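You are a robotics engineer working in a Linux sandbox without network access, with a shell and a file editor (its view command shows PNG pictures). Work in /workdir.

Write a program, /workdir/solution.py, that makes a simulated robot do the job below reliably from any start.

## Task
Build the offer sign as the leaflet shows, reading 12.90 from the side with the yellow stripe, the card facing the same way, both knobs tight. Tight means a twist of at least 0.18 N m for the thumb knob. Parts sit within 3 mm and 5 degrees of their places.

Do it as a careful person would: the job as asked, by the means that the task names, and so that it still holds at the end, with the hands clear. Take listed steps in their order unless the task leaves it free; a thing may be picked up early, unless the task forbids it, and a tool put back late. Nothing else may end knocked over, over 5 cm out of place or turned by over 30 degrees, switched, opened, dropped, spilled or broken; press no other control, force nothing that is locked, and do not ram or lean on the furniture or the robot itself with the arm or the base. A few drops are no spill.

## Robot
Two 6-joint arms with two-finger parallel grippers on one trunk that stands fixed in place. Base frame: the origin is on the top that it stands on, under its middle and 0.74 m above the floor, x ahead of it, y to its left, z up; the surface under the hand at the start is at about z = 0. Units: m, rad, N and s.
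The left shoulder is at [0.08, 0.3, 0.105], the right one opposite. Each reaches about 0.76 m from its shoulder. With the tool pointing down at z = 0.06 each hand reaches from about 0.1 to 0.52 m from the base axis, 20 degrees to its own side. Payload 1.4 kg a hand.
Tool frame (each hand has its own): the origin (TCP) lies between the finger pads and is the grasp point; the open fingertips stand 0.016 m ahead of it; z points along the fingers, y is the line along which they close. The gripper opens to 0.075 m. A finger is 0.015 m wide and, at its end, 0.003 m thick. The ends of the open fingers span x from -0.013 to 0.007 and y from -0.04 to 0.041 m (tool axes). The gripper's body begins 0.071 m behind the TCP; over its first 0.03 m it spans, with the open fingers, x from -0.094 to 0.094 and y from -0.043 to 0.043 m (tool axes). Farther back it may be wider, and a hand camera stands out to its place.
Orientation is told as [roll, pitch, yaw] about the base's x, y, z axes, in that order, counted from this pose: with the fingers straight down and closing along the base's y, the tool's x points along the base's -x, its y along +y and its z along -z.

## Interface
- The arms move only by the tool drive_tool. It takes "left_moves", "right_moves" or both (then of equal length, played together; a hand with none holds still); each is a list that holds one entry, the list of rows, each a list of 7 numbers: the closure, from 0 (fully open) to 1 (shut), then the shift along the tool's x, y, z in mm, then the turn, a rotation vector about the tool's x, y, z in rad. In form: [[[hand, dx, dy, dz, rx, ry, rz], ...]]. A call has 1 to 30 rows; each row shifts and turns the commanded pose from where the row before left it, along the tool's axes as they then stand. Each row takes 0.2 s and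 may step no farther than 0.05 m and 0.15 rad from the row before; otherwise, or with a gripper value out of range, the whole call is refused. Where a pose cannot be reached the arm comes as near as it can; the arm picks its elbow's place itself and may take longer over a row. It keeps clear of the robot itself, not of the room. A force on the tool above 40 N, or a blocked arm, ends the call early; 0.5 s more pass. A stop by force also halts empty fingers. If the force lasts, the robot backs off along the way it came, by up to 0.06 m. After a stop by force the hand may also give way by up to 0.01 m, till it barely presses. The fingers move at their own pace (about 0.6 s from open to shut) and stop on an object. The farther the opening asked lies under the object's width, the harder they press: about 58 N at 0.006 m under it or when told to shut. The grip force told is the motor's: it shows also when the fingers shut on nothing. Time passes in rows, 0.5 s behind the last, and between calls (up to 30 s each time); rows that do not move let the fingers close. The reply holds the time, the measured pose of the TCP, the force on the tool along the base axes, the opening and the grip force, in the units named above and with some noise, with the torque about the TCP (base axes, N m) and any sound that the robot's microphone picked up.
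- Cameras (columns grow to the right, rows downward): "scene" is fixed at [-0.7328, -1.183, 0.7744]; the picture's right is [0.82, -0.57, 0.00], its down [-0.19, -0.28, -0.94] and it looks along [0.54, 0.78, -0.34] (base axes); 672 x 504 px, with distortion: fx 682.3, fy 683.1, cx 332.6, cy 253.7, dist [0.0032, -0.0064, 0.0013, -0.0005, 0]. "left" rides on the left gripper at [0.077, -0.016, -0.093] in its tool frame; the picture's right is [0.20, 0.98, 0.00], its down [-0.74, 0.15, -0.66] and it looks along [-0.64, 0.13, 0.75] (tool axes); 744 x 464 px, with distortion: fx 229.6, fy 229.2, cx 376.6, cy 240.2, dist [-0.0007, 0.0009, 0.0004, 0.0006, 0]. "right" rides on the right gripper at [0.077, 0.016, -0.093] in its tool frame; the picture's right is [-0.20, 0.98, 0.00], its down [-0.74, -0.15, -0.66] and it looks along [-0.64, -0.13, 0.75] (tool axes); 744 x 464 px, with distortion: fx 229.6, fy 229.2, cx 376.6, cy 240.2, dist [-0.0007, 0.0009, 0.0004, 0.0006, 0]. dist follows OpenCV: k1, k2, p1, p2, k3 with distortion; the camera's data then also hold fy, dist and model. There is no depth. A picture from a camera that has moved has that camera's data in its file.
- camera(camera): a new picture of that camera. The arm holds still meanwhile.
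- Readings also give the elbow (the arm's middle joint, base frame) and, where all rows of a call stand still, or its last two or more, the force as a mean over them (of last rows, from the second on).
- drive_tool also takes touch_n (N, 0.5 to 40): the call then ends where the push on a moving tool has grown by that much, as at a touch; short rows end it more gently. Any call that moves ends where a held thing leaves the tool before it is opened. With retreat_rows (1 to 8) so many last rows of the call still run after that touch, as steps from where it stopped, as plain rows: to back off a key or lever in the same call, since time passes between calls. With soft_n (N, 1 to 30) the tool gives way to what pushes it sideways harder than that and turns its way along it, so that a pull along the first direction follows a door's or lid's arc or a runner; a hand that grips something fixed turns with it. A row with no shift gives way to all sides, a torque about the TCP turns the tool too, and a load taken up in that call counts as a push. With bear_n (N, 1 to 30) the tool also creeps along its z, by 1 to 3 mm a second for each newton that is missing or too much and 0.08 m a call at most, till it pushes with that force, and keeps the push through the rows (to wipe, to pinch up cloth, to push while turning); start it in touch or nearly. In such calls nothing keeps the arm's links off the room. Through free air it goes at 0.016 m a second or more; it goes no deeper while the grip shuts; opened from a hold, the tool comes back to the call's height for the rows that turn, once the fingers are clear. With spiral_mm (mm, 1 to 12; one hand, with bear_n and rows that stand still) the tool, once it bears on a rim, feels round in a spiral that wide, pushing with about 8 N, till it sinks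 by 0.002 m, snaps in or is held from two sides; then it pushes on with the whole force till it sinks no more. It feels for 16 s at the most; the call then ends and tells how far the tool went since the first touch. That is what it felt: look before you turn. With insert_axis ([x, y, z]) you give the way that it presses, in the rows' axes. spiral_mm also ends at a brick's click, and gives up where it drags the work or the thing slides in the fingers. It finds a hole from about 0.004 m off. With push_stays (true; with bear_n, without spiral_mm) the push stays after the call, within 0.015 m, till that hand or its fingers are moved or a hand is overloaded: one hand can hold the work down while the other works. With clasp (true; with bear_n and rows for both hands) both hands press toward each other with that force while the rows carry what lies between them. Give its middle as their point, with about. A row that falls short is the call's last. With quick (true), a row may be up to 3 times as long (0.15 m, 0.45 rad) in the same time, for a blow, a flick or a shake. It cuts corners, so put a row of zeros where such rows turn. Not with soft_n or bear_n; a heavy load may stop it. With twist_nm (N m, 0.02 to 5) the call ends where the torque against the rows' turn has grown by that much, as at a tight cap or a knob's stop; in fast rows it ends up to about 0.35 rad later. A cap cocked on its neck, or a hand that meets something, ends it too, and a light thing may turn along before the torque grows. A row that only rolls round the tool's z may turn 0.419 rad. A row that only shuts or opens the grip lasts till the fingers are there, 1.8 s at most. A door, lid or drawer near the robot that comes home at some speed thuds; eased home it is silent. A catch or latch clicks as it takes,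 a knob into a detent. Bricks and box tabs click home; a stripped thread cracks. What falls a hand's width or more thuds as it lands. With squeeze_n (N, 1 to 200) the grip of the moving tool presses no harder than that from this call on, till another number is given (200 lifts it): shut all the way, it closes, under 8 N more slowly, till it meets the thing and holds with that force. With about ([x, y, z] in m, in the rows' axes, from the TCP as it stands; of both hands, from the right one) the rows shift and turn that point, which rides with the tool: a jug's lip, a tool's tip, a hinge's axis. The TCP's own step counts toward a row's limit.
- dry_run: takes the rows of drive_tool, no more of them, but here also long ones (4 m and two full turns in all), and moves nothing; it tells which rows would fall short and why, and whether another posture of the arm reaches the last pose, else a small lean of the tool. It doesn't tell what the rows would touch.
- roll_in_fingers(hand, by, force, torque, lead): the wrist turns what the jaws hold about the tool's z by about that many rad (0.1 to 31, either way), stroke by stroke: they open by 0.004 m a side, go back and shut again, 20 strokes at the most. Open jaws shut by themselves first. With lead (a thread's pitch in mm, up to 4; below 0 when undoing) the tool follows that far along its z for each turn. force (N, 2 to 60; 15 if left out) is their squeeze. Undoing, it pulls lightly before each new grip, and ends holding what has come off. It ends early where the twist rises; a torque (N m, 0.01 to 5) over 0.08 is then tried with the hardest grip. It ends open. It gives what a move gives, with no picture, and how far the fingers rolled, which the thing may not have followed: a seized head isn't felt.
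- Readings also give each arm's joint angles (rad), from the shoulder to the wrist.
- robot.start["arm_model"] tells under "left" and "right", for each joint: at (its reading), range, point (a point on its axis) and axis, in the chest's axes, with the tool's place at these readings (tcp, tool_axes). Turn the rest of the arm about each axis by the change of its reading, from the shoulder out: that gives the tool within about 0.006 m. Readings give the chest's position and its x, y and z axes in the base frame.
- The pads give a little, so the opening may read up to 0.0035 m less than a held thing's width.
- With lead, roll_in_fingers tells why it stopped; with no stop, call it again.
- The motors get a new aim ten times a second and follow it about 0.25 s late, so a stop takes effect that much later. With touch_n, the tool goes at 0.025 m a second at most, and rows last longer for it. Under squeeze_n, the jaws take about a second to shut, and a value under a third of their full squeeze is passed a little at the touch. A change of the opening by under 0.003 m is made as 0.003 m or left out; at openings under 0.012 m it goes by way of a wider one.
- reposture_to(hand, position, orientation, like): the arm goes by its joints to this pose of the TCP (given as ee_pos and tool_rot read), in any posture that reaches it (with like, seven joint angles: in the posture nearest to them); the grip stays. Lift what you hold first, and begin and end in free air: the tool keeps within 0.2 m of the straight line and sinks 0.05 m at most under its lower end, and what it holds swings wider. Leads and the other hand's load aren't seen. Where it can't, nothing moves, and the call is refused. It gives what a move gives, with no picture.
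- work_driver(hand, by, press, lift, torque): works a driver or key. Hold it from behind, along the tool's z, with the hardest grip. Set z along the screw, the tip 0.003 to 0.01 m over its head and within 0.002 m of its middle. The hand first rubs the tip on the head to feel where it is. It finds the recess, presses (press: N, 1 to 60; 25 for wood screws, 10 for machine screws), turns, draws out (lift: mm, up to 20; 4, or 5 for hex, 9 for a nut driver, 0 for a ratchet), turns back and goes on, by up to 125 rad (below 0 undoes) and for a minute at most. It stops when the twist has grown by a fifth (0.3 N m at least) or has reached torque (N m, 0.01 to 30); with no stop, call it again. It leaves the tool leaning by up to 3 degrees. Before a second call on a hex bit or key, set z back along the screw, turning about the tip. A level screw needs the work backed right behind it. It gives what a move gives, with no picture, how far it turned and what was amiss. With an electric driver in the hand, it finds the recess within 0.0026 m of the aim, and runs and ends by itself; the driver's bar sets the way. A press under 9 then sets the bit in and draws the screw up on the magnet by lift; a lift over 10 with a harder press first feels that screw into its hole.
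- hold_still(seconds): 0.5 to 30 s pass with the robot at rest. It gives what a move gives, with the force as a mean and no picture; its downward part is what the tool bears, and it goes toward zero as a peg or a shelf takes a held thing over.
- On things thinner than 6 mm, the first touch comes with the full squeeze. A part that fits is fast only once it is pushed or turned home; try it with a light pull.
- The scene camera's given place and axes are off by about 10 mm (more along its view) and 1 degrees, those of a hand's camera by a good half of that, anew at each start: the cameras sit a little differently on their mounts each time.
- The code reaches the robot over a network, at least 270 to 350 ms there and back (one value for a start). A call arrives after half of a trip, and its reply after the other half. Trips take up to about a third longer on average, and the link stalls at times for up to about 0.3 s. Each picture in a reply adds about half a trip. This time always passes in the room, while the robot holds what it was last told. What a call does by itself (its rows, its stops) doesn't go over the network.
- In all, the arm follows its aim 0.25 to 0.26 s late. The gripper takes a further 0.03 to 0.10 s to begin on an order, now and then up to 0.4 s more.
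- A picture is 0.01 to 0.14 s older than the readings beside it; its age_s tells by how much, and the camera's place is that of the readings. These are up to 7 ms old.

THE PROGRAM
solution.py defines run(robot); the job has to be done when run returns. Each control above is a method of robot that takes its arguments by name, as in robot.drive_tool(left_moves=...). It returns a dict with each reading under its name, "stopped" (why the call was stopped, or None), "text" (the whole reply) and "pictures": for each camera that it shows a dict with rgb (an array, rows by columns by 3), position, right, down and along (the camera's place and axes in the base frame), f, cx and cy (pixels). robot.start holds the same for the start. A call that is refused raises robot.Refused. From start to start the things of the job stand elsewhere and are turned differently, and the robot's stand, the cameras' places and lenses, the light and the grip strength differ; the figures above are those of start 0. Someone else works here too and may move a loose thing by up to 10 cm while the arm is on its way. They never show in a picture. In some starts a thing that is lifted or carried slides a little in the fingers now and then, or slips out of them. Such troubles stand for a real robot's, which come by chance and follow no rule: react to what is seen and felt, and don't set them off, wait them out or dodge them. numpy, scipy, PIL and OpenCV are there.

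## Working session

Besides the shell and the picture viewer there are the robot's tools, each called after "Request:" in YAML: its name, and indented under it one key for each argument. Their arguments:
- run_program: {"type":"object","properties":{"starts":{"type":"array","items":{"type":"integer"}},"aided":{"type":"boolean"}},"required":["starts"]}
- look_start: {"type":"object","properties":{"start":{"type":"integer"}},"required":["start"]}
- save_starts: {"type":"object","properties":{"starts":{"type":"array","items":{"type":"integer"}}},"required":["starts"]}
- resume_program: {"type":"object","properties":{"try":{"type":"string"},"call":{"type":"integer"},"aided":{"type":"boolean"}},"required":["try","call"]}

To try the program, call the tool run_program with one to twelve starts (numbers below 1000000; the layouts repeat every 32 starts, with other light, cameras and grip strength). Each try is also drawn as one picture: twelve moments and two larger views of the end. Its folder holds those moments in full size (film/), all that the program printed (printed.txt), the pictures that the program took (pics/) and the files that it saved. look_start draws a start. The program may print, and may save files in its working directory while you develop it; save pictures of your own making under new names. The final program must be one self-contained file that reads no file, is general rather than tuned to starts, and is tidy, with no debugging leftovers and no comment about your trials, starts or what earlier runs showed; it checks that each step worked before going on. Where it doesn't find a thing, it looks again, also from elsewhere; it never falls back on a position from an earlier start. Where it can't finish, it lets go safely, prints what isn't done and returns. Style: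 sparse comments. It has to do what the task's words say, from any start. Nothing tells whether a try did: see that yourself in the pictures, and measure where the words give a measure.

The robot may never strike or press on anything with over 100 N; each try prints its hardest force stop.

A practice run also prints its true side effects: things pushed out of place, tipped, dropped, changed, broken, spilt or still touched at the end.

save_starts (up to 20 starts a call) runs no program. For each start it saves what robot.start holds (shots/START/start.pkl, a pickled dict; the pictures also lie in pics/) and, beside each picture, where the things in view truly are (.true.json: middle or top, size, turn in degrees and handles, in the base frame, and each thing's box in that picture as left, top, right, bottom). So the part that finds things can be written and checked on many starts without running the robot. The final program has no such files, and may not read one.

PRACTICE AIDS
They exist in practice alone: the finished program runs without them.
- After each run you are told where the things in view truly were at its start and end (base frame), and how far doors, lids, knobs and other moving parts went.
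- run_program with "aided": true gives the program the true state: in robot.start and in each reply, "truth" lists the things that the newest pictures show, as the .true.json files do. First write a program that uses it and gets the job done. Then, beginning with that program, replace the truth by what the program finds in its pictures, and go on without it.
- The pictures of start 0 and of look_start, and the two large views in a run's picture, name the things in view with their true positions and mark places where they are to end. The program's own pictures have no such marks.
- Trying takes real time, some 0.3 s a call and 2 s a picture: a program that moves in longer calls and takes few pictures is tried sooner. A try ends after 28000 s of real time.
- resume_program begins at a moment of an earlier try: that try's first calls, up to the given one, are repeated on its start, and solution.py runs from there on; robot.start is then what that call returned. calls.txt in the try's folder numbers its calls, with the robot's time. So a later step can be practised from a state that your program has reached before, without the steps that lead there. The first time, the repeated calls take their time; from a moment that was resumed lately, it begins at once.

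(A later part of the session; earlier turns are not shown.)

View /workdir/view/a.png

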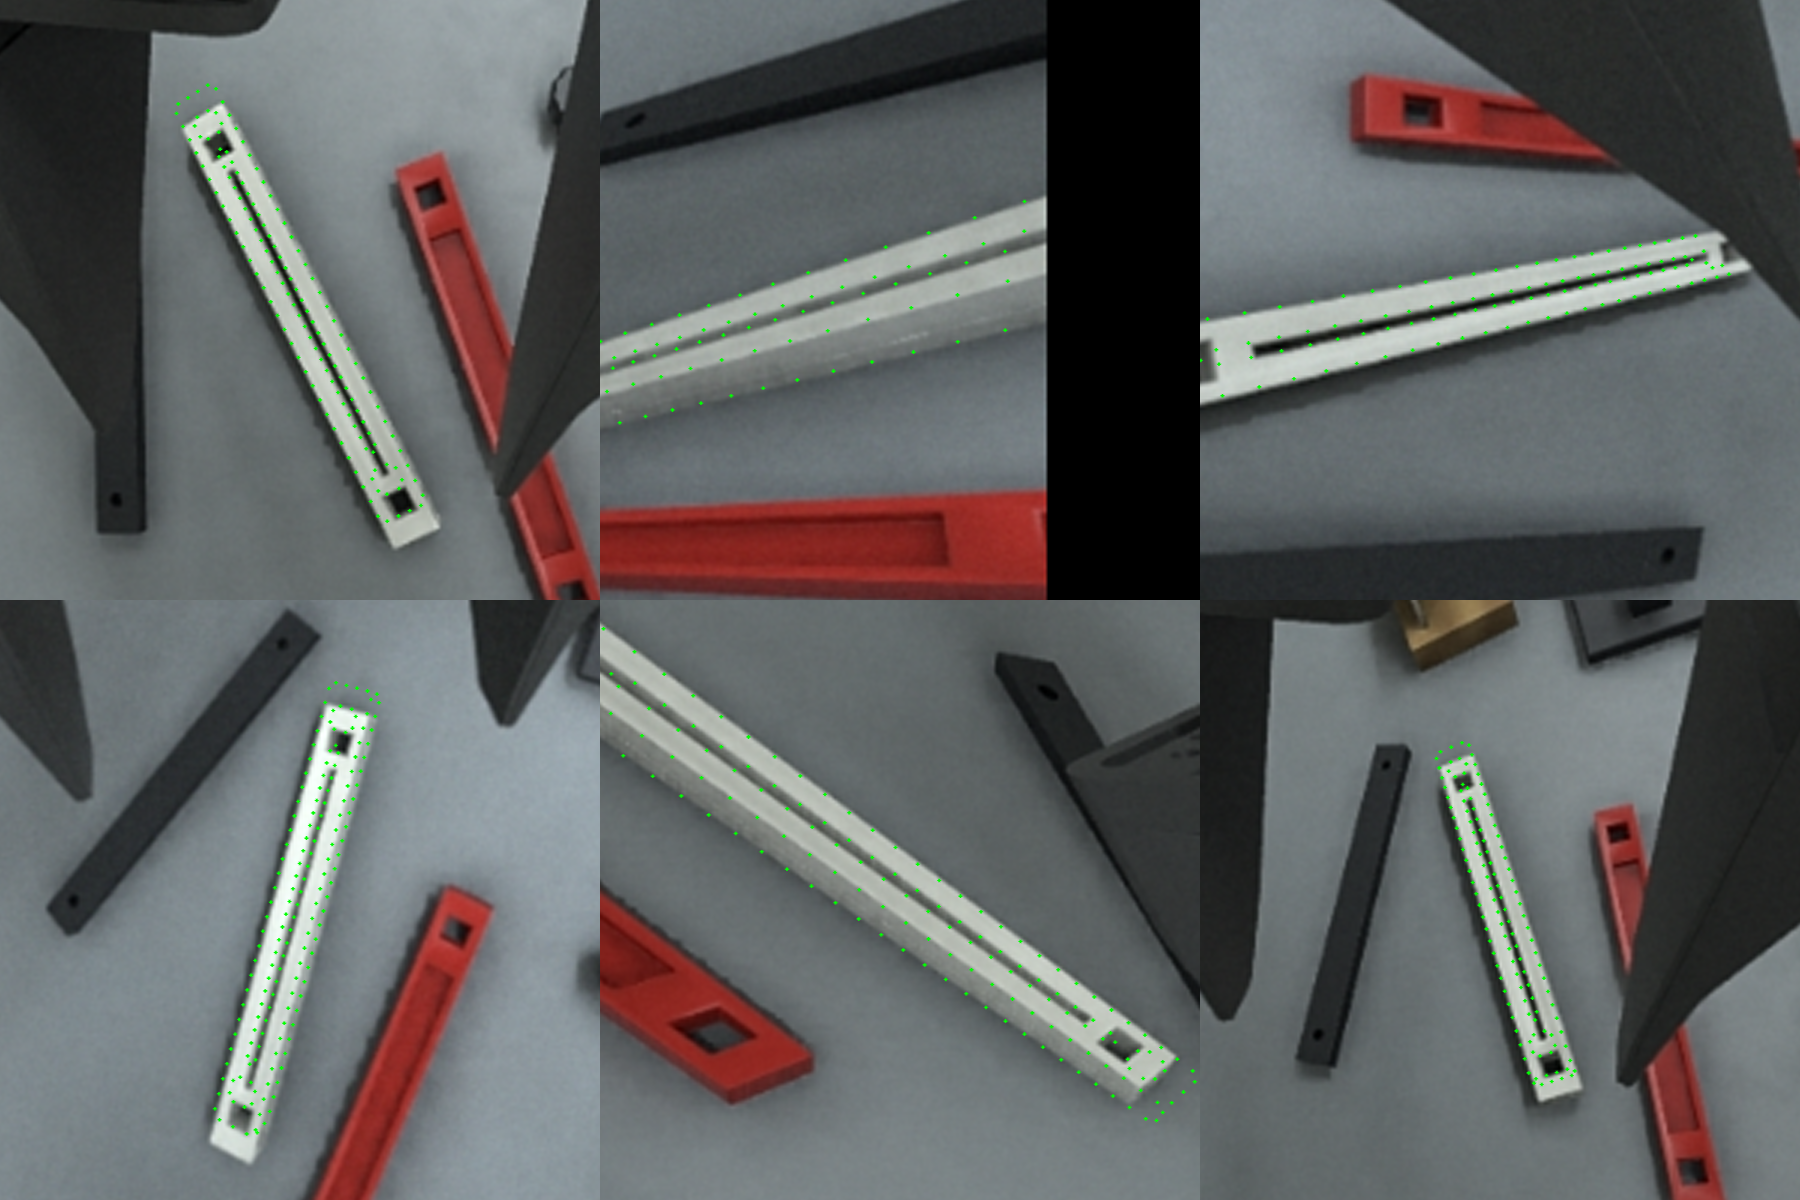

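```bash
cd /workdir/dev; cat > v16.py <<'E'
from off import *
def offs(job,p,shape,T):
    """median shift in px of the true shape against the picture, by a wide search"""
    o=Outline(p,shape,T,job.boxes([job.base]))
    if len(o.points)<10 or o.shown<.2: return None
    u,n,J=o.project(T);d,w=o.nearest_edges(u,n,2);return ((w>0)&(abs(d)<.8)).mean()
for s in sys.argv[1:]:
    job=restore(latest(s,'cover.pkl'));items=true_items(job)
    print(s,[(r1(a.cal[LENS][:3]@axes(a.lens())),r1(a.cal[LENS][3:])) for a in job.arms])
    for name,sel in (('base',[BASE]),('rails',[TILE_RAIL,CARD_RAIL,TOP_RAIL]),('tiles',list(TILES.values()))):
        o=[]
        for p in job.pictures:
            v=[x for x in (offs(job,p,sh,T) for sh,T in items if sh in sel) if x is not None]
            o.append(p.arm.name[0]+('%d'%min(9,10*np.mean(v)) if v else '-'))
        print('  %5s'%name,' '.join(o))
E
python v16.py 12 13 16 18 19 20 30
```

```text
12 [([-0.8, -0.2, -1.8], [-2.8, 3.6, 7.5]), ([-0.6, 0.7, 5.3], [0.6, -3.6, 2.0])]
   base l5 l6 l8 r7 r8 r7 r6 r5 r6 r6 r8 r- r- r6 r- l- l-
  rails l2 l- l- r7 r7 r5 r8 r8 r2 r- r8 r1 r- r3 r2 l5 l2
  tiles l5 l7 l4 r2 r3 r9 r5 r6 r7 r6 r- r- r6 r8 r- l- l-
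13 [([2.5, -6.8, -0.6], [-6.4, -1.4, -4.8]), ([1.5, 1.2, 7.1], [0.7, 0.1, 7.5])]
   base l8 l7 l7 r7 r8 r8 r7 r6 r7 r5 r9 r- r- r- r- l- l-
  rails l- l7 l- r8 r8 r6 r8 r8 r1 r7 r8 r7 r- r8 r8 l4 l7
  tiles l9 l8 l8 r5 r6 r5 r9 r8 r4 r4 r9 r- r3 r- r- l- l1
16 [([0.9, -5.1, 2.0], [-3.8, 0.7, 1.2]), ([-2.0, 2.4, 8.5], [1.0, -8.7, 7.0])]
   base l5 l7 l7 r6 r6 r7 r6 r- r5 r4 r9 r4 r5 r- r- l- l-
  rails l2 l1 l2 r6 r4 r6 r3 r6 r6 r- r7 r- r4 r1 r- l2 l5
  tiles l1 l7 l6 r5 r5 r3 r4 r- r6 r3 r- r5 r- r- r5 l- l-
18 [([3.7, -4.4, 14.7], [-9.5, 2.7, -4.4]), ([-4.6, 1.3, 1.0], [3.3, -0.6, 4.9])]
   base l5 l4 l5 r5 r4 r6 l3 l5 l7 l5 l5 l- l5 l6 l-
  rails l6 l1 l0 r5 r7 r5 l6 l3 l- l1 l4 l7 l- l- l7
  tiles l7 l3 l6 r3 r3 r0 l3 l- l4 l5 l- l- l4 l3 l-
19 [([3.3, 3.1, 15.0], [-10.3, -5.1, -4.0]), ([4.4, 1.3, 18.6], [-7.7, -12.4, 6.4])]
   base l6 l6 l7 r6 r7 r7 r6 r7 r3 r8 r5 r- r5 r- r7 l7 l-
  rails l7 l6 l4 r8 r7 r9 r7 r6 r2 r5 r3 r- r5 r4 r8 l7 l3
  tiles l6 l7 l7 r8 r6 r4 r5 r9 r4 r7 r2 r3 r8 r- r- l- l-
20 [([-6.1, -2.3, -1.6], [7.3, 1.6, 1.8]), ([3.9, -0.2, -8.6], [12.6, -10.8, -0.9])]
   base l4 l5 l3 l3 l7 r7 r7 r6 l6 l8 l5 l4 l6 l4 l7 l- l- r-
  rails l0 l3 l- l7 l- r8 r8 r9 l3 l7 l- l8 l4 l2 l7 l- l2 r-
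  tiles l5 l4 l3 l6 l8 r6 r- r4 l- l6 l4 l7 l4 l- l8 l0 l- r9
30 [([-1.3, 2.2, 2.6], [7.8, -8.0, 5.9]), ([0.0, -2.7, 15.2], [-9.4, -7.0, 3.7])]
   base l5 l4 l2 l3 l3 l4 r2 r5 r5 r2 r3 r4 r- r3 r- r- r- r- l5
  rails l- l- l3 l- l- l2 r2 r- r4 r3 r6 r1 r2 r- r3 r- r4 r1 l2
  tiles l5 l2 l1 l3 l1 l3 r2 r4 r2 r2 r2 r3 r3 r2 r- r0 r- r2 l1
```

```bash
cd /workdir/dev; cat > v15.py <<'E'
from off import *
job=restore(latest(sys.argv[1],'cover.pkl'));ims=[]
for a in job.arms: print(np.round(a.cal[[0,6]]*1000))
for k in map(int,sys.argv[2:]):
    p=job.pictures[k];ims.append(crop(p,pos(job.base.T),290,2,true_items(job)))
sheet(ims,3)
E
python v15.py 30 0 1 2 3 4 5 6 7 8
```

```text
[[-20.   3.  -8. -43.  16.  88.]
 [  1.  -2.  21.  34. -36. -18.]]
[[ -0. -16. -11.  54. -20.  -9.]
 [  6.   3.  -4.  -1.   4. -10.]]
```

View /workdir/view/a.png

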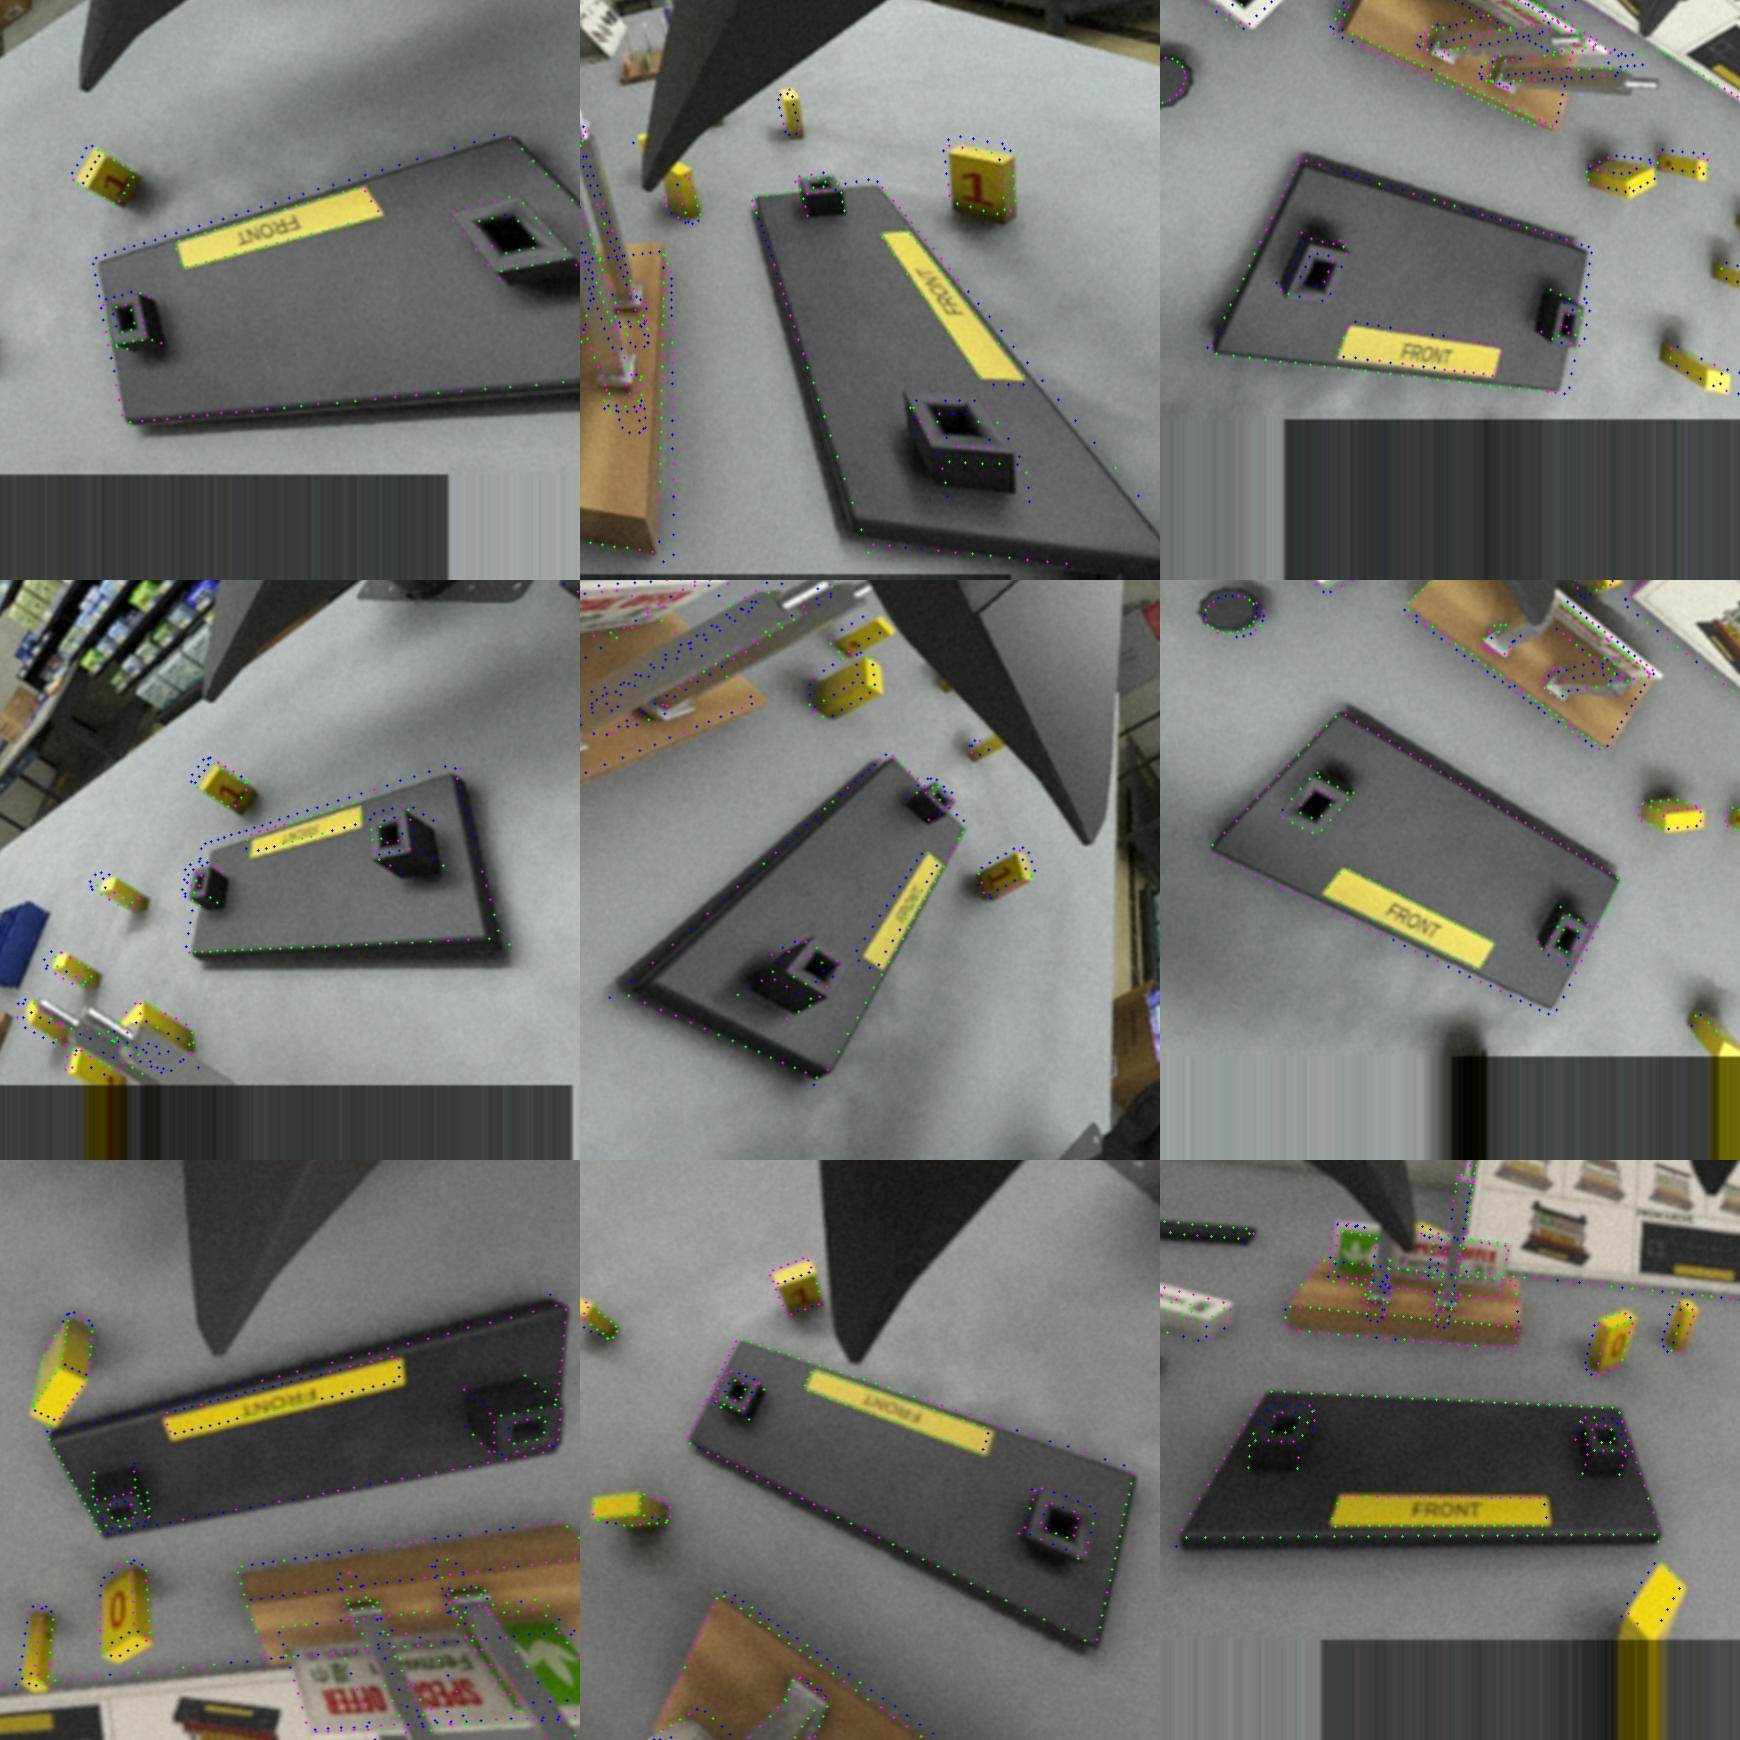

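```bash
cd /workdir/dev; cat > v17.py <<'E'
from off import *
for s in sys.argv[1:]:
    job=restore(latest(s,'cover.pkl'));t0=time.time()
    for a in job.arms:
        a.cal[:LENS]=CAL_MEAN[:LENS];sl=a.slots[:LENS].ravel();job.cov[sl]=job.cov[:,sl]=0;job.cov[sl,sl]=CAL_SPREAD[:LENS].ravel()**2
    o=[]
    for p in job.pictures[:11]:
        v=[job.track(p,job.base,need=np.inf) for _ in range(6)]
        if v[0] is not None: o.append(p.arm.name[0]+''.join('%d'%min(9,10*(x or 0)) for x in sorted(v,key=lambda x:-(x or 0))))
    print(s,' '.join(o),'%.0fs'%(time.time()-t0))
E
export OMP_NUM_THREADS=1 OPENBLAS_NUM_THREADS=1; (python v17.py 12 13 16 30 & python v17.py 18 19 20; wait)
```

```text
18 l777777 l777666 l777777 r777766 r777777 r766666 l555555 l665555 l666655 l777766 l755554 4s
19 l666666 l666666 l777777 r777777 r877777 r777777 r666666 r655444 r666666 r996554 4s
20 l666666 l777777 l655544 l655555 l888888 r999999 r887777 r777777 l777777 l999999 l555555 5s
12 l888888 l888888 l999999 r655555 r666666 r888888 r665555 r666665 r666655 r999999 4s
13 l666666 l888888 l777777 r666666 r777777 r777777 r444332 r777776 r777777 r777777 r866666 4s
16 l665555 l666666 l888888 r777777 r666665 r888888 r777777 r777777 r777766 r999998 5s
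30 l666665 l776654 l777777 l888844 l666664 l666653 r555555 r666666 r555555 r776666 r666666 4s
```

```bash
cd /workdir && cp -r src /tmp/src_bak2 && python - <<'E'
def sub(p,a,b,new):
    s=open(p).read();i=s.index(a);j=s.index(b,i) if b else len(s);open(p,'w').write(s[:i]+new+s[j:])
def rep(p,a,b):
    s=open(p).read();assert a in s,(p,a);open(p,'w').write(s.replace(a,b))
# joint edge search
sub('src/f_track.py','    def search(self, T, cov):','    def refine(','')
open('src/f_track.py','a').write('''

def edge_search(outlines, T, cov):
    """The pose within cov whose edges lie best on those of the outlines' pictures."""
    views = [outline.project(T) for outline in outlines]
    moves = np.vstack([J for _, _, J in views]) @ root(cov)
    spread = norm(moves).max()
    if spread < 0.8:
        return T
    reach = int(min(3 * spread + 2, 24))
    strength = np.vstack([outline.contrast(u, normals, reach)[1] for outline, (u, normals, _) in zip(outlines, views)])
    strength = np.minimum(strength / 4, 1) ** 0.7
    best, rows = np.zeros((1, 6)), np.arange(len(moves))
    for shrink in (1, 0.5, 0.25, 0.12):
        table = cv2.GaussianBlur(strength, (0, 0), 1 + 0.5 * spread * shrink, sigmaY=0.01)
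        trials = best[RNG.integers(len(best), size=700)] + shrink * RNG.normal(size=(700, 6))
        trials[:len(best)] = best
        columns = np.clip(2 * (trials @ moves.T + reach) + 0.5, 0, 4 * reach).astype(int)
        best = trials[np.argsort(0.002 * norm(trials) ** 2 - table[rows, columns].mean(1))[:12]]
    return nudged(T, root(cov) @ best[0])
''')
rep('src/f_track.py','class Outline:','''Fit = namedtuple("Fit", "T information pull support")


class Outline:''')
rep('src/f_track.py','return T, blur @ information, blur @ pull, ((strength > 0) & (abs(misses) < 0.8)).mean()','return Fit(T, blur @ information, blur @ pull, ((strength > 0) & (abs(misses) < 0.8)).mean())')
sub('src/g_sight.py','    def track(','    def take_in(','''    def fit(self, picture, thing, cov, tries=2):
        """The best fit of a thing within cov of where it is expected; None if it is hidden."""
        prior, boxes = thing.pose(), self.boxes([thing])
        outline = Outline(picture, thing.shape, prior, boxes)
        if len(outline.points) < 10 or outline.shown < 0.2:
            return None
        fits, moves = [outline.refine(edge_search([outline], prior, cov), prior, cov)], outline.project(prior)[2]
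        if norm(moves @ root(cov)).max() < 5 or thing.shape.colour == METAL:
            return fits[0]
        view, precision = self.open_view(picture, [thing]), np.linalg.inv(cov + 1e-12 * np.eye(6))
        near = np.linalg.inv(precision + moves.T @ moves / len(moves) / 2.5 ** 2)

        def score(poses):
            match, shown = colour_match(picture, thing.shape, poses, view)
            steps = between(prior, poses)
            return match * ramp(shown, 0, 0.4) - 0.004 * (steps @ precision * steps).sum(1)

        for _ in range(tries):
            scatter = RNG.normal(size=(600, 6)) * RNG.uniform(0, 1.3, (600, 1)) @ root(cov).T
            T = climb(score, nudged(prior, scatter), root(cov), (0.4, 0.25, 0.15, 0.1, 0.06))[0]
            outline = Outline(picture, thing.shape, T, boxes)
            if len(outline.points) >= 10 and outline.shown >= 0.2:
                fits.append(outline.refine(edge_search([outline], T, near), prior, cov))
        return max(fits, key=lambda fit: fit.support)

    def track(self, picture, thing, need=0.55):
        """Measure a thing where it is expected. Gives the share of its edges found, None if it is hidden."""
        J = self.seen_from(picture, thing)
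        cov = J @ self.cov @ J.T
        fit = self.fit(picture, thing, cov)
        if fit is None:
            return None
        _, information, pull, support = fit
        if pull @ np.linalg.pinv(information + information @ cov @ information, 1e-9) @ pull > 40:
            return 0.0
        if support >= need:
            self.correct(J, information, pull)
        return support

''')
sub('src/g_sight.py','    def support(','    def find_base(','''    def sharpen(self, shape, T, pictures):
        """The pose on the table near T at which the edges fit several pictures at once."""
        for spread in (0.007, 0.0025):
            outlines = [Outline(picture, shape, T, self.boxes()) for picture in self.nearest_views(T, pictures, 6)]
            outlines = [outline for outline in outlines if len(outline.points) >= 10]
            if outlines:
                T = edge_search(outlines, T, np.diag([spread, spread, 0, 0, 0, min(spread / shape.size.max(), 0.1)]) ** 2)
        return T

    def support(self, thing, T, pictures):
        """The share of a thing's edges that the pictures would show if it stood at T."""
        self.put(thing, T, FOUND)
        shares = [self.track(picture, thing, need=np.inf) for picture in self.nearest_views(T, pictures, 4)]
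        thing.T = None
        return np.mean([share for share in shares if share is not None] or 0)

    def settle_on(self, thing, T, pictures, spread=FOUND):
        self.put(thing, T, spread)
        for picture in self.nearest_views(T, pictures, 6):
            self.take_in(picture, [thing])

''')
rep('src/e_belief.py','STANDING =','FOUND = np.array([2, 2, 0.2, 2, 2, 50]) * 1e-3\nSTANDING =')
sub('src/e_belief.py','    def correct(',None,'''    def shift(self, change):
        for arm in self.arms:
            arm.cal += change[arm.slots]
        for thing in self.known():
            thing.T = nudged(thing.T, change[thing.slots])

    def correct(self, J, information, pull):
        """Take in a measurement of J @ state, given as information and information @ value."""
        cross = self.cov @ J.T
        gain = cross @ np.linalg.inv(np.eye(6) + information @ J @ cross)
        self.cov -= gain @ information @ cross.T
        self.cov = (self.cov + self.cov.T) / 2
        self.shift(gain @ pull)
''')
open('src/g_sight.py','a').write('''

class Calibration:
    """Sightings of the base, each fitted by itself, from which both arms are worked out at once."""

    def __init__(self, sight, base):
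        self.sight, self.base, self.sightings = sight, base, []
        self.prior, self.moved = sight.cov.copy(), np.zeros(len(sight.cov))

    def add(self, picture):
        J = self.sight.seen_from(picture, self.base)
        fits = [self.sight.fit(picture, self.base, J @ cov @ J.T, 3) for cov in (self.prior, self.sight.cov)]
        fit = max(filter(None, fits), key=lambda fit: fit.support, default=None)
        if fit is None or fit.support < 0.5:
            return False
        camera = twists(axes(picture.pose()), np.zeros(3))
        noise = np.linalg.inv(camera.T @ fit.information @ camera + 10 * np.eye(6))
        self.sightings.append((picture, inv(picture.pose()) @ fit.T, noise))
        return picture in self.solve()

    def solve(self):
        """Least squares, leaving out sightings that the others contradict. Gives the pictures kept."""
        kept, rounds = list(self.sightings), 0
        drift = np.concatenate([arm.slots[DRIFT] for arm in self.sight.arms])
        while rounds < 3:
            H = np.array([self.sight.seen_from(picture, self.base) for picture, _, _ in kept])
            cameras = [twists(axes(picture.pose()), np.zeros(3)) for picture, _, _ in kept]
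            noises = [camera @ noise @ camera.T + J * self.prior[drift, drift] @ J.T
                      for camera, (_, _, noise), J in zip(cameras, kept, H[..., drift])]
            H[..., drift] = 0
            H = np.vstack(H)
            misses = np.concatenate([between(self.base.T, picture.pose() @ T) for picture, T, _ in kept])
            precision = np.linalg.inv(H @ self.prior @ H.T + block_diag(*noises))
            pulls = precision @ (misses + H @ self.moved)
            self.sight.shift(self.prior @ H.T @ pulls - self.moved)
            self.moved, rounds = self.prior @ H.T @ pulls, rounds + 1
            oddness = [pulls[k] @ np.linalg.solve(precision[np.ix_(k, k)], pulls[k])
                       for k in np.arange(len(H)).reshape(-1, 6)]
            self.odd = oddness
            if rounds > 1 and max(oddness) > 30 and len(kept) > 1:
                del kept[np.argmax(oddness)]
                rounds = 1
        self.sight.cov = self.prior - self.prior @ H.T @ precision @ H @ self.prior
        return [picture for picture, _, _ in kept]
''')
rep('src/a_geom.py','from scipy.optimize','from scipy.linalg import block_diag\nfrom scipy.optimize')
# skin: none in holes, more at the ends
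sub('src/c_shapes.py','    def spots(','    def loop(','''    def spots(self, middle, u, v, face):
        steps = grid(*(np.linspace(-1, 1, max(round(n / 24), 1 + (n > 10) + (n > 26))) * (n > 10) * (n / 2 - 3.5)
                       for n in (norm(u), norm(v))))
        area = norm(u) * norm(v) / len(steps)
        return np.array([np.r_[self.point(middle + a * unit(u) + b * unit(v)), face, area] for a, b in steps])

''')
E
cd dev; cat > v17.py <<'E'
from off import *
def recal(job,show=False):
    for a in job.arms:
        a.cal[:LENS]=CAL_MEAN[:LENS];sl=a.slots[:LENS].ravel();job.cov[sl]=job.cov[:,sl]=0;job.cov[sl,sl]=CAL_SPREAD[:LENS].ravel()**2
    job.put(job.base,job.base.T,[.03,.03,0,0,0,.1]);c=Calibration(job,job.base)
    o=[p.arm.name[0]+'%d'%c.add(p) for p in job.pictures];kept=c.solve()
    if show: print(' '.join(o),len(c.sightings),len(kept),np.round(c.odd).astype(int).tolist())
    job.pin(job.base)
def offs(job,p,shape,T):
    o=Outline(p,shape,T,job.boxes([job.base]))
    if len(o.points)<10 or o.shown<.2: return None
    u,n,J=o.project(T);d,w=o.nearest_edges(u,n,2);return ((w>0)&(abs(d)<.8)).mean()
if __name__=='__main__':
  for s in sys.argv[1:]:
    job=restore(latest(s,'cover.pkl'));t0=time.time();print(s,end=' ');recal(job,True);items=true_items(job)
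    for name,sel in (('base',[BASE]),('rails',[TILE_RAIL,CARD_RAIL,TOP_RAIL]),('tiles',list(TILES.values()))):
        o=[]
        for p in job.pictures:
            v=[x for x in (offs(job,p,sh,T) for sh,T in items if sh in sel) if x is not None]
            o.append(p.arm.name[0]+('%d'%min(9,10*np.mean(v)) if v else '-'))
        print('  %5s'%name,' '.join(o))
    print('  %.0fs'%(time.time()-t0),[np.round(a.cal[[0,6]].ravel()*1000).astype(int).tolist() for a in job.arms])
E
export OMP_NUM_THREADS=1 OPENBLAS_NUM_THREADS=1; (python v17.py 12 13 16 30 >/tmp/o1 2>&1 & python v17.py 18 19 20 >/tmp/o2 2>&1; wait); cat /tmp/o1 /tmp/o2
```

```text
Traceback (most recent call last):
  File "/workdir/dev/v17.py", line 1, in <module>
    from off import *
  File "/workdir/dev/off.py", line 2, in <module>
    import build;build.load(['/workdir/dev/common.py'])
                 ~~~~~~~~~~^^^^^^^^^^^^^^^^^^^^^^^^^^^^
  File "/workdir/tools/build.py", line 8, in load
    sp=importlib.util.spec_from_file_location('sol',p);m=importlib.util.module_from_spec(sp);sys.modules['sol']=m;sp.loader.exec_module(m)
                                                                                                                  ~~~~~~~~~~~~~~~~~~~~~^^^
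  File "/tmp/b/sol6506.py", line 899
    """The pose on the table near T at which the edges fit several pictures at once."""
    ^^^^^^^^^^^^^^^^^^^^^^^^^^^^^^^^^^^^^^^^^^^^^^^^^^^^^^^^^^^^^^^^^^^^^^^^^^^^^^^^^^^
IndentationError: expected an indented block after function definition on line 898
Traceback (most recent call last):
  File "/workdir/dev/v17.py", line 1, in <module>
    from off import *
  File "/workdir/dev/off.py", line 2, in <module>
    import build;build.load(['/workdir/dev/common.py'])
                 ~~~~~~~~~~^^^^^^^^^^^^^^^^^^^^^^^^^^^^
  File "/workdir/tools/build.py", line 8, in load
    sp=importlib.util.spec_from_file_location('sol',p);m=importlib.util.module_from_spec(sp);sys.modules['sol']=m;sp.loader.exec_module(m)
                                                                                                                  ~~~~~~~~~~~~~~~~~~~~~^^^
  File "/tmp/b/sol6507.py", line 899
    """The pose on the table near T at which the edges fit several pictures at once."""
    ^^^^^^^^^^^^^^^^^^^^^^^^^^^^^^^^^^^^^^^^^^^^^^^^^^^^^^^^^^^^^^^^^^^^^^^^^^^^^^^^^^^
IndentationError: expected an indented block after function definition on line 898
```

```bash
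cd /workdir && cat > tools/ed.py <<'E'
def _p(p): return p if '/' in p else __import__('glob').glob('/workdir/src/'+p+'*.py')[0]
def sub(p,a,b,new):
    p=_p(p);s=open(p).read();assert s.count(a)==1,(p,a,s.count(a));i=s.index(a);j=s.index(b,i+1) if b else len(s);open(p,'w').write(s[:i]+new+s[j:])
def rep(p,a,b,n=1):
    p=_p(p);s=open(p).read();assert s.count(a)==n,(p,a,s.count(a));open(p,'w').write(s.replace(a,b))
E
python - <<'E'
s=open('/workdir/src/g_sight.py').read();o=open('/tmp/src_bak2/g_sight.py').read()
i=s.index('        def sharpen(');a=o.index('        def support(guess');b=o.index('    def support(self')
open('/workdir/src/g_sight.py','w').write(s[:i]+o[a:b]+s[i+4:])
E
cd dev; export OMP_NUM_THREADS=1 OPENBLAS_NUM_THREADS=1; (python v17.py 12 13 16 30 >/tmp/o1 2>&1 & python v17.py 18 19 20 >/tmp/o2 2>&1; wait); cat /tmp/o1 /tmp/o2
```

```text
12 l1 l1 l1 r1 r1 r1 r0 r0 r0 r0 r1 r0 r0 r1 r0 l0 l0 12 7 [4, 4, 13, 6, 5, 5, 21]
   base l8 l2 l8 r6 r8 r7 r6 r3 r4 r1 r6 r- r- r6 r- l- l-
  rails l3 l- l- r8 r7 r5 r7 r8 r7 r- r8 r1 r- r5 r2 l1 l2
  tiles l8 l2 l7 r4 r2 r5 r6 r1 r3 r4 r- r- r1 r4 r- l- l-
  6s [[2, -5, 4, 26, -18, -9, 1, -1, -1, 14, -16, 2], [4, 11, -20, 40, -32, 69, -1, 1, -5, -5, -22, 3]]
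13 l1 l1 l0 r1 r1 r1 r1 r1 r1 r0 r1 r0 r0 r0 r0 l0 l0 11 9 [1, 0, 10, 8, 8, 2, 21, 19, 1]
   base l7 l8 l3 r7 r7 r8 r7 r7 r6 r3 r8 r- r- r- r- l- l-
  rails l- l7 l- r8 r4 r8 r5 r2 r6 r4 r4 r3 r- r1 r4 l4 l3
  tiles l9 l7 l3 r4 r6 r5 r9 r6 r4 r2 r7 r- r3 r- r- l- l1
  4s [[-4, 4, -6, -6, 22, -2, -1, -1, 2, 5, -14, -3], [0, 3, -10, 19, -19, 20, 1, 1, -4, -3, -19, 0]]
16 l1 l1 l1 r1 r1 r1 r0 r0 r1 r0 r0 r1 r0 r0 r0 l0 l0 12 8 [13, 5, 6, 2, 11, 5, 8, 26]
   base l5 l7 l7 r7 r6 r8 r4 r5 r7 r5 r6 r6 r2 r- r- l- l-
  rails l4 l1 l2 r6 r3 r6 r3 r5 r0 r- r5 r- r6 r0 r- l1 l3
  tiles l1 l6 l7 r5 r4 r4 r1 r- r8 r3 r- r3 r- r- r3 l- l-
  5s [[1, 6, -7, 20, 15, -2, 1, 1, -3, 11, -35, 1], [6, -8, -4, -4, -8, 24, -1, -1, -2, -4, -18, 5]]
30 l1 l1 l0 l0 l1 l0 r1 r1 r1 r1 r1 r1 r0 r0 r0 r0 r0 r0 l1 14 9 [21, 23, 22, 7, 5, 12, 5, 14, 15]
   base l1 l5 l2 l5 l3 l1 r3 r6 r6 r6 r7 r6 r- r2 r- r- r- r- l6
  rails l- l- l1 l- l- l2 r3 r- r3 r6 r7 r1 r3 r- r3 r- r3 r1 l3
  tiles l1 l3 l4 l5 l4 l1 r2 r5 r3 r3 r5 r4 r4 r2 r- r1 r- r0 l4
  7s [[-19, -27, -20, -47, -1, 81, -5, 5, 22, 50, -12, -15], [-9, -14, -3, 44, -33, -7, 6, -4, -2, 12, -6, -7]]
18 l1 l1 l1 r1 r1 r1 l0 l0 l1 l1 l1 l0 l1 l1 l0 13 9 [8, 7, 5, 8, 18, 15, 4, 4, 24]
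   base l1 l4 l1 r6 r5 r6 l4 l7 l5 l5 l7 l- l7 l1 l-
  rails l2 l3 l1 r4 r7 r5 l3 l3 l- l3 l1 l2 l- l- l3
  tiles l2 l5 l3 r4 r1 r0 l2 l- l2 l3 l- l- l2 l2 l-
  6s [[10, -26, -13, 17, 31, -31, 2, -1, -2, 19, -24, 8], [2, 12, -22, -54, 12, 28, -2, 1, 10, -22, -19, 2]]
19 l1 l1 l1 r1 r1 r1 r0 r0 r0 r1 r1 r0 r0 r0 r0 l1 l0 13 9 [6, 5, 7, 26, 24, 17, 24, 7, 3]
   base l7 l7 l8 r5 r8 r7 r2 r4 r1 r8 r7 r- r2 r- r5 l8 l-
  rails l8 l8 l4 r8 r7 r9 r1 r2 r2 r1 r4 r- r2 r0 r2 l7 l6
  tiles l8 l6 l8 r7 r5 r4 r1 r7 r4 r3 r2 r1 r0 r- r- l- l-
  5s [[12, 13, -7, 36, -8, 65, 3, 3, 2, 12, -17, 9], [5, 19, -41, 10, 7, 6, -3, -3, -5, -2, -15, 4]]
20 l1 l1 l0 l1 l1 r1 r1 r1 l1 l0 l1 l0 l0 l1 l1 l0 l0 r0 15 11 [21, 9, 13, 4, 4, 1, 1, 22, 29, 16, 8]
   base l4 l6 l3 l3 l7 r8 r7 r6 l5 l6 l4 l3 l6 l4 l7 l- l- r-
  rails l1 l1 l- l7 l- r9 r8 r9 l4 l3 l- l2 l4 l1 l6 l- l0 r-
  tiles l5 l6 l2 l6 l8 r7 r- r4 l- l7 l5 l6 l3 l- l8 l0 l- r6
  6s [[9, -6, -14, -17, -4, -60, 2, -1, -1, 10, -19, 7], [3, 2, -16, -43, 7, -16, -2, 1, -1, 0, -12, 2]]
```

```bash
cd /workdir/dev; cat > camfit.py <<'E'
from off import *
def camfit(p,items,G):
    """world twist (about the camera) that brings the true things onto the picture"""
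    best=None;c=pos(p.pose())
    for trial in range(4):
        W=np.eye(4);cov=np.diag(np.square([.004]*3+[.012]*3))
        allb=[[(T@frame(b[:3]),b[3:]) for b in sh.boxes] for sh,T in items]
        os_=[(Outline(p,sh,T,FIXTURES+sum(allb[:k]+allb[k+1:],[])),T) for k,(sh,T) in enumerate(items) if sh not in(LEAFLET,POST,CARD)]
        os_=[(o,T) for o,T in os_ if len(o.points)>=6]
        if sum(len(o.points) for o,_ in os_)<120: return None
        class O:
            def __init__(s,o,T): s.o,s.T=o,T;s.contrast=o.contrast
            def project(s,Tc):
                T=Tc@frame(-c)@s.T;u,n,J=s.o.project(T);return u,n,J@twists(np.eye(3),pos(Tc)-pos(T))
        Os=[O(*x) for x in os_];Tc=edge_search(Os,frame(c),cov*(trial/2)**2+1e-12*np.eye(6));Tc=edge_search(Os,Tc,cov/25)
        for reach in(3,2,2,2):
            D=[];
            for o in Os:
                u,n,J=o.project(Tc);d,w=o.o.nearest_edges(u,n,reach);cr=np.bincount(o.o.edge)[o.o.edge]
                Jf=((u-p.centre)*n).sum(1)/norm(n)**2
                D.append(np.c_[J,Jf,d,w,cr])
            D=np.vstack(D);J,Jf,d,w,cr=D[:,:6],D[:,6],D[:,7],D[:,8],D[:,9];st=np.zeros(6)
            for _ in range(4):
                m=d-J@st;ww=w/(1+(m/(.3*reach))**2)**2/(.09+cr*.0225);I=J.T*ww@J;st=np.linalg.solve(I+np.linalg.inv(cov)*.01,J.T@(ww*d))
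            Tc=nudged(Tc,st)
        sup=((w>0)&(abs(m)<.8)).mean();J7=np.c_[J,Jf];I7=J7.T*ww@J7+np.eye(7);f=np.linalg.solve(I7,J7.T@(ww*m))[6];sf=np.sqrt(np.linalg.inv(I7)[6,6])
        if best is None or sup>best[0]: best=sup,inv(G)@inv(Tc@frame(-c))@p.pose(),I,f,sf,len(d)
    return best
out={}
for s in sys.argv[2:]:
    job=restore(latest(s,'survey.pkl'));items=true_items(job);G=job.base.T@inv(tpose([t for t in job.truth if t['name']=='sign base'][0]));rows=[]
    for p in job.pictures:
        b=camfit(p,items,G)
        if b: rows.append(dict(arm=p.arm.name,q=p.q,way=p.way,sup=b[0],cam=b[1],I=b[2],f=b[3],sf=b[4],n=b[5],lens=p.arm.cal[LENS].copy()))
    out[s]=rows;print(s,' '.join('%s%d'%(r['arm'][0],100*r['sup']) for r in rows))
    for a in('left','right'):
        r=[x for x in rows if x['arm']==a and x['sup']>.6];w=np.array([1/x['sf']**2 for x in r]);print('   f',a,'%.4f +- %.4f'%(w@[x['f'] for x in r]/w.sum(),w.sum()**-.5))
pickle.dump(out,open('/workdir/data/cams%s.pkl'%sys.argv[1],'wb'))
E
export OMP_NUM_THREADS=1 OPENBLAS_NUM_THREADS=1; (python camfit.py A 12 13 16 30 >/tmp/o1 2>&1 & python camfit.py B 18 19 20 >/tmp/o2 2>&1; wait); cat /tmp/o1 /tmp/o2
```

```text
12 l86 l77 l90 r75 r75 r81 r84 r79 r80 r82 r84 r81 r74 r73 l82 l93 r84 r80 r85 r87
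   f left -0.0018 +- 0.0007
   f right 0.0004 +- 0.0006
13 l85 l86 l85 r80 r84 r82 r80 r83 r78 r77 r82 r90 r93 l85 l85 r88 r91
   f left -0.0000 +- 0.0009
   f right 0.0005 +- 0.0008
16 l69 l76 l84 r77 r81 r83 r74 r80 r79 r76 r84 r65 r85 r90 l69 l92 r80 r87 r80 r74 r74 r85 r83 r70 l72 l92 r84 r81
   f left -0.0003 +- 0.0010
   f right -0.0001 +- 0.0006
30 l64 l64 l70 r75 r63 r74 r70 r74 r77 r67 r69 r70 r70 r78 l88 r71 r73 r68 r76 r69 r81 r72 r78 l76 r73 r72 r66 r67 r83 r77 r85 r74 l74 l79 r76
   f left 0.0017 +- 0.0013
   f right 0.0000 +- 0.0008
18 l81 l72 l78 r80 r74 r69 l72 l78 l85 l80 l77 l86 l86 l79 l76 r81 r82 r65
   f left -0.0004 +- 0.0007
   f right -0.0003 +- 0.0006
19 l83 l80 l86 r78 r85 r80 r80 r79 r71 r94 r90 r96 r79 r89 l89 l80 r83
   f left -0.0001 +- 0.0009
   f right -0.0006 +- 0.0006
20 l77 l73 l68 l70 l89 r88 r76 r82 l78 l89 l80 l73 l64 l82 l85 l84 r77 r66
   f left -0.0003 +- 0.0007
   f right -0.0006 +- 0.0007
```

```bash
cd /workdir/dev; cat > reg.py <<'E'
from off import *
from scipy.optimize import minimize
D={};[D.update(pickle.load(open(f,'rb'))) for f in glob.glob('/workdir/data/cams?.pkl')]
sets=[]
for s,rows in D.items():
    for name in('left','right'):
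        R=[r for r in rows if r['arm']==name and r['sup']>.62]
        a=Arm(name,0);a.cal[LENS]=R[0]['lens'];c0=a.cal.copy()
        def lin():
            H=[];y=[];F=[]
            for r in R:
                q,way=r['q'],r['way'];tool=a.tool(q,way);cam=tool@a.lens();W=twists(np.eye(3),-pos(cam))
                Jq=W@a.jacobian(q,way);T=a.terms(q,way);tq=weight_torque(q)
                f={n:Jq*T[k] for n,k in dict(off=0,drift=1,sag=2,play=3,slack=4,gain=5).items()}
                f['mount']=W@twists(np.eye(3),pos(a.mount()));f['lens']=W@twists(axes(tool),pos(cam))
                h=np.hstack([f[n] for n in 'off drift sag play slack gain mount lens'.split()])
                f['sin']=Jq*np.sin(q);f['cos']=Jq*np.cos(q);f['sin2']=Jq*np.sin(2*q);f['cos2']=Jq*np.cos(2*q);f['sin4']=Jq*np.sin(4*q);f['cos4']=Jq*np.cos(4*q)
                pts,sp,_=a.links(q,way)
                L=[rot(2,q[0])];L+=[L[0]@rot(1,q[1]),L[0]@rot(1,q[1]+q[2]),L[0]@rot(1,q[1]+q[2]+q[3])];L+=[L[3]@rot(0,q[4]),axes(tool)]
                for k in range(6): f['link%d'%k]=W@twists(L[k],pts[min(k+1,5)])
                H.append(h);y.append(between(cam,r['cam']));F.append(f)
            return np.vstack(H),np.concatenate(y),F
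        sp=CAL_SPREAD.copy();sp[LENS]=[3e-4]*3+[2e-3]*3;sp[DRIFT]=0;P=np.diag(sp.ravel()**2)
        N=block_diag(*[np.linalg.inv(r['I'])+np.diag([2e-4]*3+[1e-3]*3)**2 for r in R])
        for _ in range(4):
            H,y,F=lin();y=y+H@(a.cal-c0).ravel();a.cal=c0+(P@H.T@np.linalg.solve(H@P@H.T+4*N,y)).reshape(8,6)
        H,y,F=lin();y=y+H@(a.cal-c0).ravel();sets.append((s,name,y,F,N,R))
def cov(F,N,sp):
    S=N*sp['noise'][0]**2
    for n,v in sp.items():
        if n=='noise': continue
        if n=='drift': S=S+block_diag(*[f[n]*v**2@f[n].T for f in F])
        else:
            for m in ([n] if n in F[0] else {'h1':['sin','cos'],'h2':['sin2','cos2'],'h4':['sin4','cos4']}[n]):
                H=np.vstack([f[m] for f in F]);S=S+H*v**2@H.T
    return S
def nll(sp,per=False):
    t=[]
    for s,name,y,F,N,R in sets:
        S=cov(F,N,sp);c=np.linalg.cholesky(S);z=np.linalg.solve(c,y);t.append((z@z/len(y)) if per else z@z/2+np.log(np.diag(c)).sum())
    return np.round(t,1).tolist() if per else sum(t)
base=dict(zip('off drift sag play slack gain mount'.split(),CAL_SPREAD.copy()));base['lens']=np.array([3e-4]*3+[2e-3]*3);base['noise']=np.array([1.])
if __name__=='__main__':
  n0=nll(base);print([s[0]+s[1][0] for s in sets],nll(base,True))
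  for n in 'off drift sag play slack gain mount lens noise'.split(): print(n,[round(nll({**base,n:base[n]*k})-n0) for k in(.5,2,4,8)])
  for n in['h1','h2','h4']: print(n,[round(nll({**base,n:np.full(6,k)})-n0) for k in(.002,.005,.01,.02)])
  for k in range(6): print('link',k,[round(nll({**base,'link%d'%k:np.array([v]*3+[0]*3)})-n0) for v in(.001,.003)],[round(nll({**base,'link%d'%k:np.array([0]*3+[v]*3)})-n0) for v in(.003,.01,.02)])
E
python reg.py
```

```text
['18l', '18r', '19l', '19r', '20l', '20r', '12l', '12r', '13l', '13r', '16l', '16r', '30l', '30r'] [1.9, 0.8, 1.3, 1.2, 3.3, 0.7, 1.2, 1.2, 3.0, 2.7, 2.5, 0.9, 2.3, 4.6]
off [74, 20, 69, 124]
drift [149, -66, 16, 263]
sag [-3, 10, 29, 57]
play [-12, 32, 79, 133]
slack [7, -7, -4, 11]
gain [-12, 25, 65, 116]
mount [-2, 41, 95, 152]
lens [91, -44, -37, -3]
noise [1099, -349, -247, 101]
h1 [-6, 3, 36, 100]
h2 [-19, 15, 80, 169]
h4 [-4, 59, 140, 240]
link 0 [-30, -23] [-2, -3, -4]
link 1 [-23, -9] [-48, -29, -10]
link 2 [-20, -7] [-9, 7, 21]
link 3 [-20, -3] [1, 12, 25]
link 4 [-7, 23] [5, 30, 49]
link 5 [-65, -41] [5, 28, 44]
```

```bash
cd /workdir/dev; cat > reg2.py <<'E'
from reg import *
blocks={}
for i,(s,name,y,F,N,R) in enumerate(sets):
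    B={}
    for n in F[0]:
        H=np.vstack([f[n] for f in F])
        for j in range(6):
            key=({'sin':'h1','cos':'h1','sin2':'h2','cos2':'h2','sin4':'h4','cos4':'h4'}.get(n,n),j)
            M=block_diag(*[np.outer(f[n][:,j],f[n][:,j]) for f in F]) if n=='drift' else np.outer(H[:,j],H[:,j])
            B[key]=B.get(key,0)+M
    B['info',0]=block_diag(*[np.linalg.inv(r['I']) for r in R])*1e-6
    B['white',0]=np.diag(np.tile([1,1,1,0,0,0],len(R)))*1.;B['white',1]=np.diag(np.tile([0,0,0,1,1,1],len(R)))*1.
    blocks[i]=B
keys=list(blocks[0]);A=[np.array([blocks[i][k] for k in keys]) for i in range(len(sets))]
x0=np.log([max(base[n][j],5e-4) if n in base else 1.5e-3 for n,j in keys])
def f(x,mask):
    v=np.exp(2*x)*mask;t=0;g=np.zeros(len(x))
    for a,st in zip(A,sets):
        S=np.tensordot(v,a,1);Si=np.linalg.inv(S);z=Si@st[2];t+=z@st[2]/2+np.linalg.slogdet(S)[1]/2;g+=v*np.tensordot(a,Si-np.outer(z,z),2)
    return t+.1*((x-x0)**2).sum(),g+.2*(x-x0)
for drop in ([],['h1','h2','h4']+['link%d'%k for k in range(6)]):
    mask=np.array([k[0] not in drop for k in keys]);r=minimize(f,x0,args=(mask,),jac=True,method='L-BFGS-B',options=dict(maxiter=60));print('nll',round(r.fun))
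    for n in dict.fromkeys(k[0] for k in keys):
        if n not in drop: print('  %6s'%n,np.round([1000*np.exp(x) for x,k in zip(r.x,keys) if k[0]==n],1))
E
python reg2.py
```

```text
nll -4640
     off [ 3.8  4.3  2.7 35.2 18.5 40.5]
   drift [0.4 2.3 0.3 0.4 3.  2.4]
     sag [0.5 0.1 0.4 2.7 3.4 2.9]
    play [0.4 0.3 1.2 0.5 3.4 1.4]
   slack [0.5 2.1 0.5 1.  1.6 0.7]
    gain [1.7 1.2 0.7 1.1 4.9 0.2]
   mount [ 9.2  2.3  0.8  4.5 16.6  4. ]
    lens [0.4 0.2 0.5 0.6 1.  1.1]
      h1 [0.8 0.8 0.6 0.8 1.3 0.3]
      h2 [0.3 0.7 0.4 0.6 0.8 1. ]
      h4 [0.2 2.1 0.3 0.4 0.5 0.5]
   link0 [0.4 0.3 0.6 1.1 1.4 1.3]
   link1 [0.5 0.3 0.3 1.4 1.1 0.5]
   link2 [0.4 0.3 0.4 0.6 1.5 2.9]
   link3 [1.1 0.3 1.7 1.5 1.3 0.8]
   link4 [1.1 0.2 1.4 1.5 0.5 0.5]
   link5 [0.7 0.2 1.6 0.4 0.6 1.5]
    info [1.5]
   white [1.6 2.8]
nll -4640
     off [ 3.9  4.   2.5 36.  18.4 40.5]
   drift [0.5 2.8 0.3 0.4 2.8 2.2]
     sag [0.5 0.1 0.4 1.1 3.4 3. ]
    play [0.3 0.3 0.7 0.3 3.8 1.5]
   slack [0.5 2.5 0.5 0.8 1.8 0.7]
    gain [1.8 3.  0.7 0.9 4.4 0.3]
   mount [ 8.9  2.3  1.8  4.5 16.7  4.2]
    lens [0.9 0.1 1.6 0.5 1.  1. ]
    info [1.5]
   white [1.7 3.1]
```

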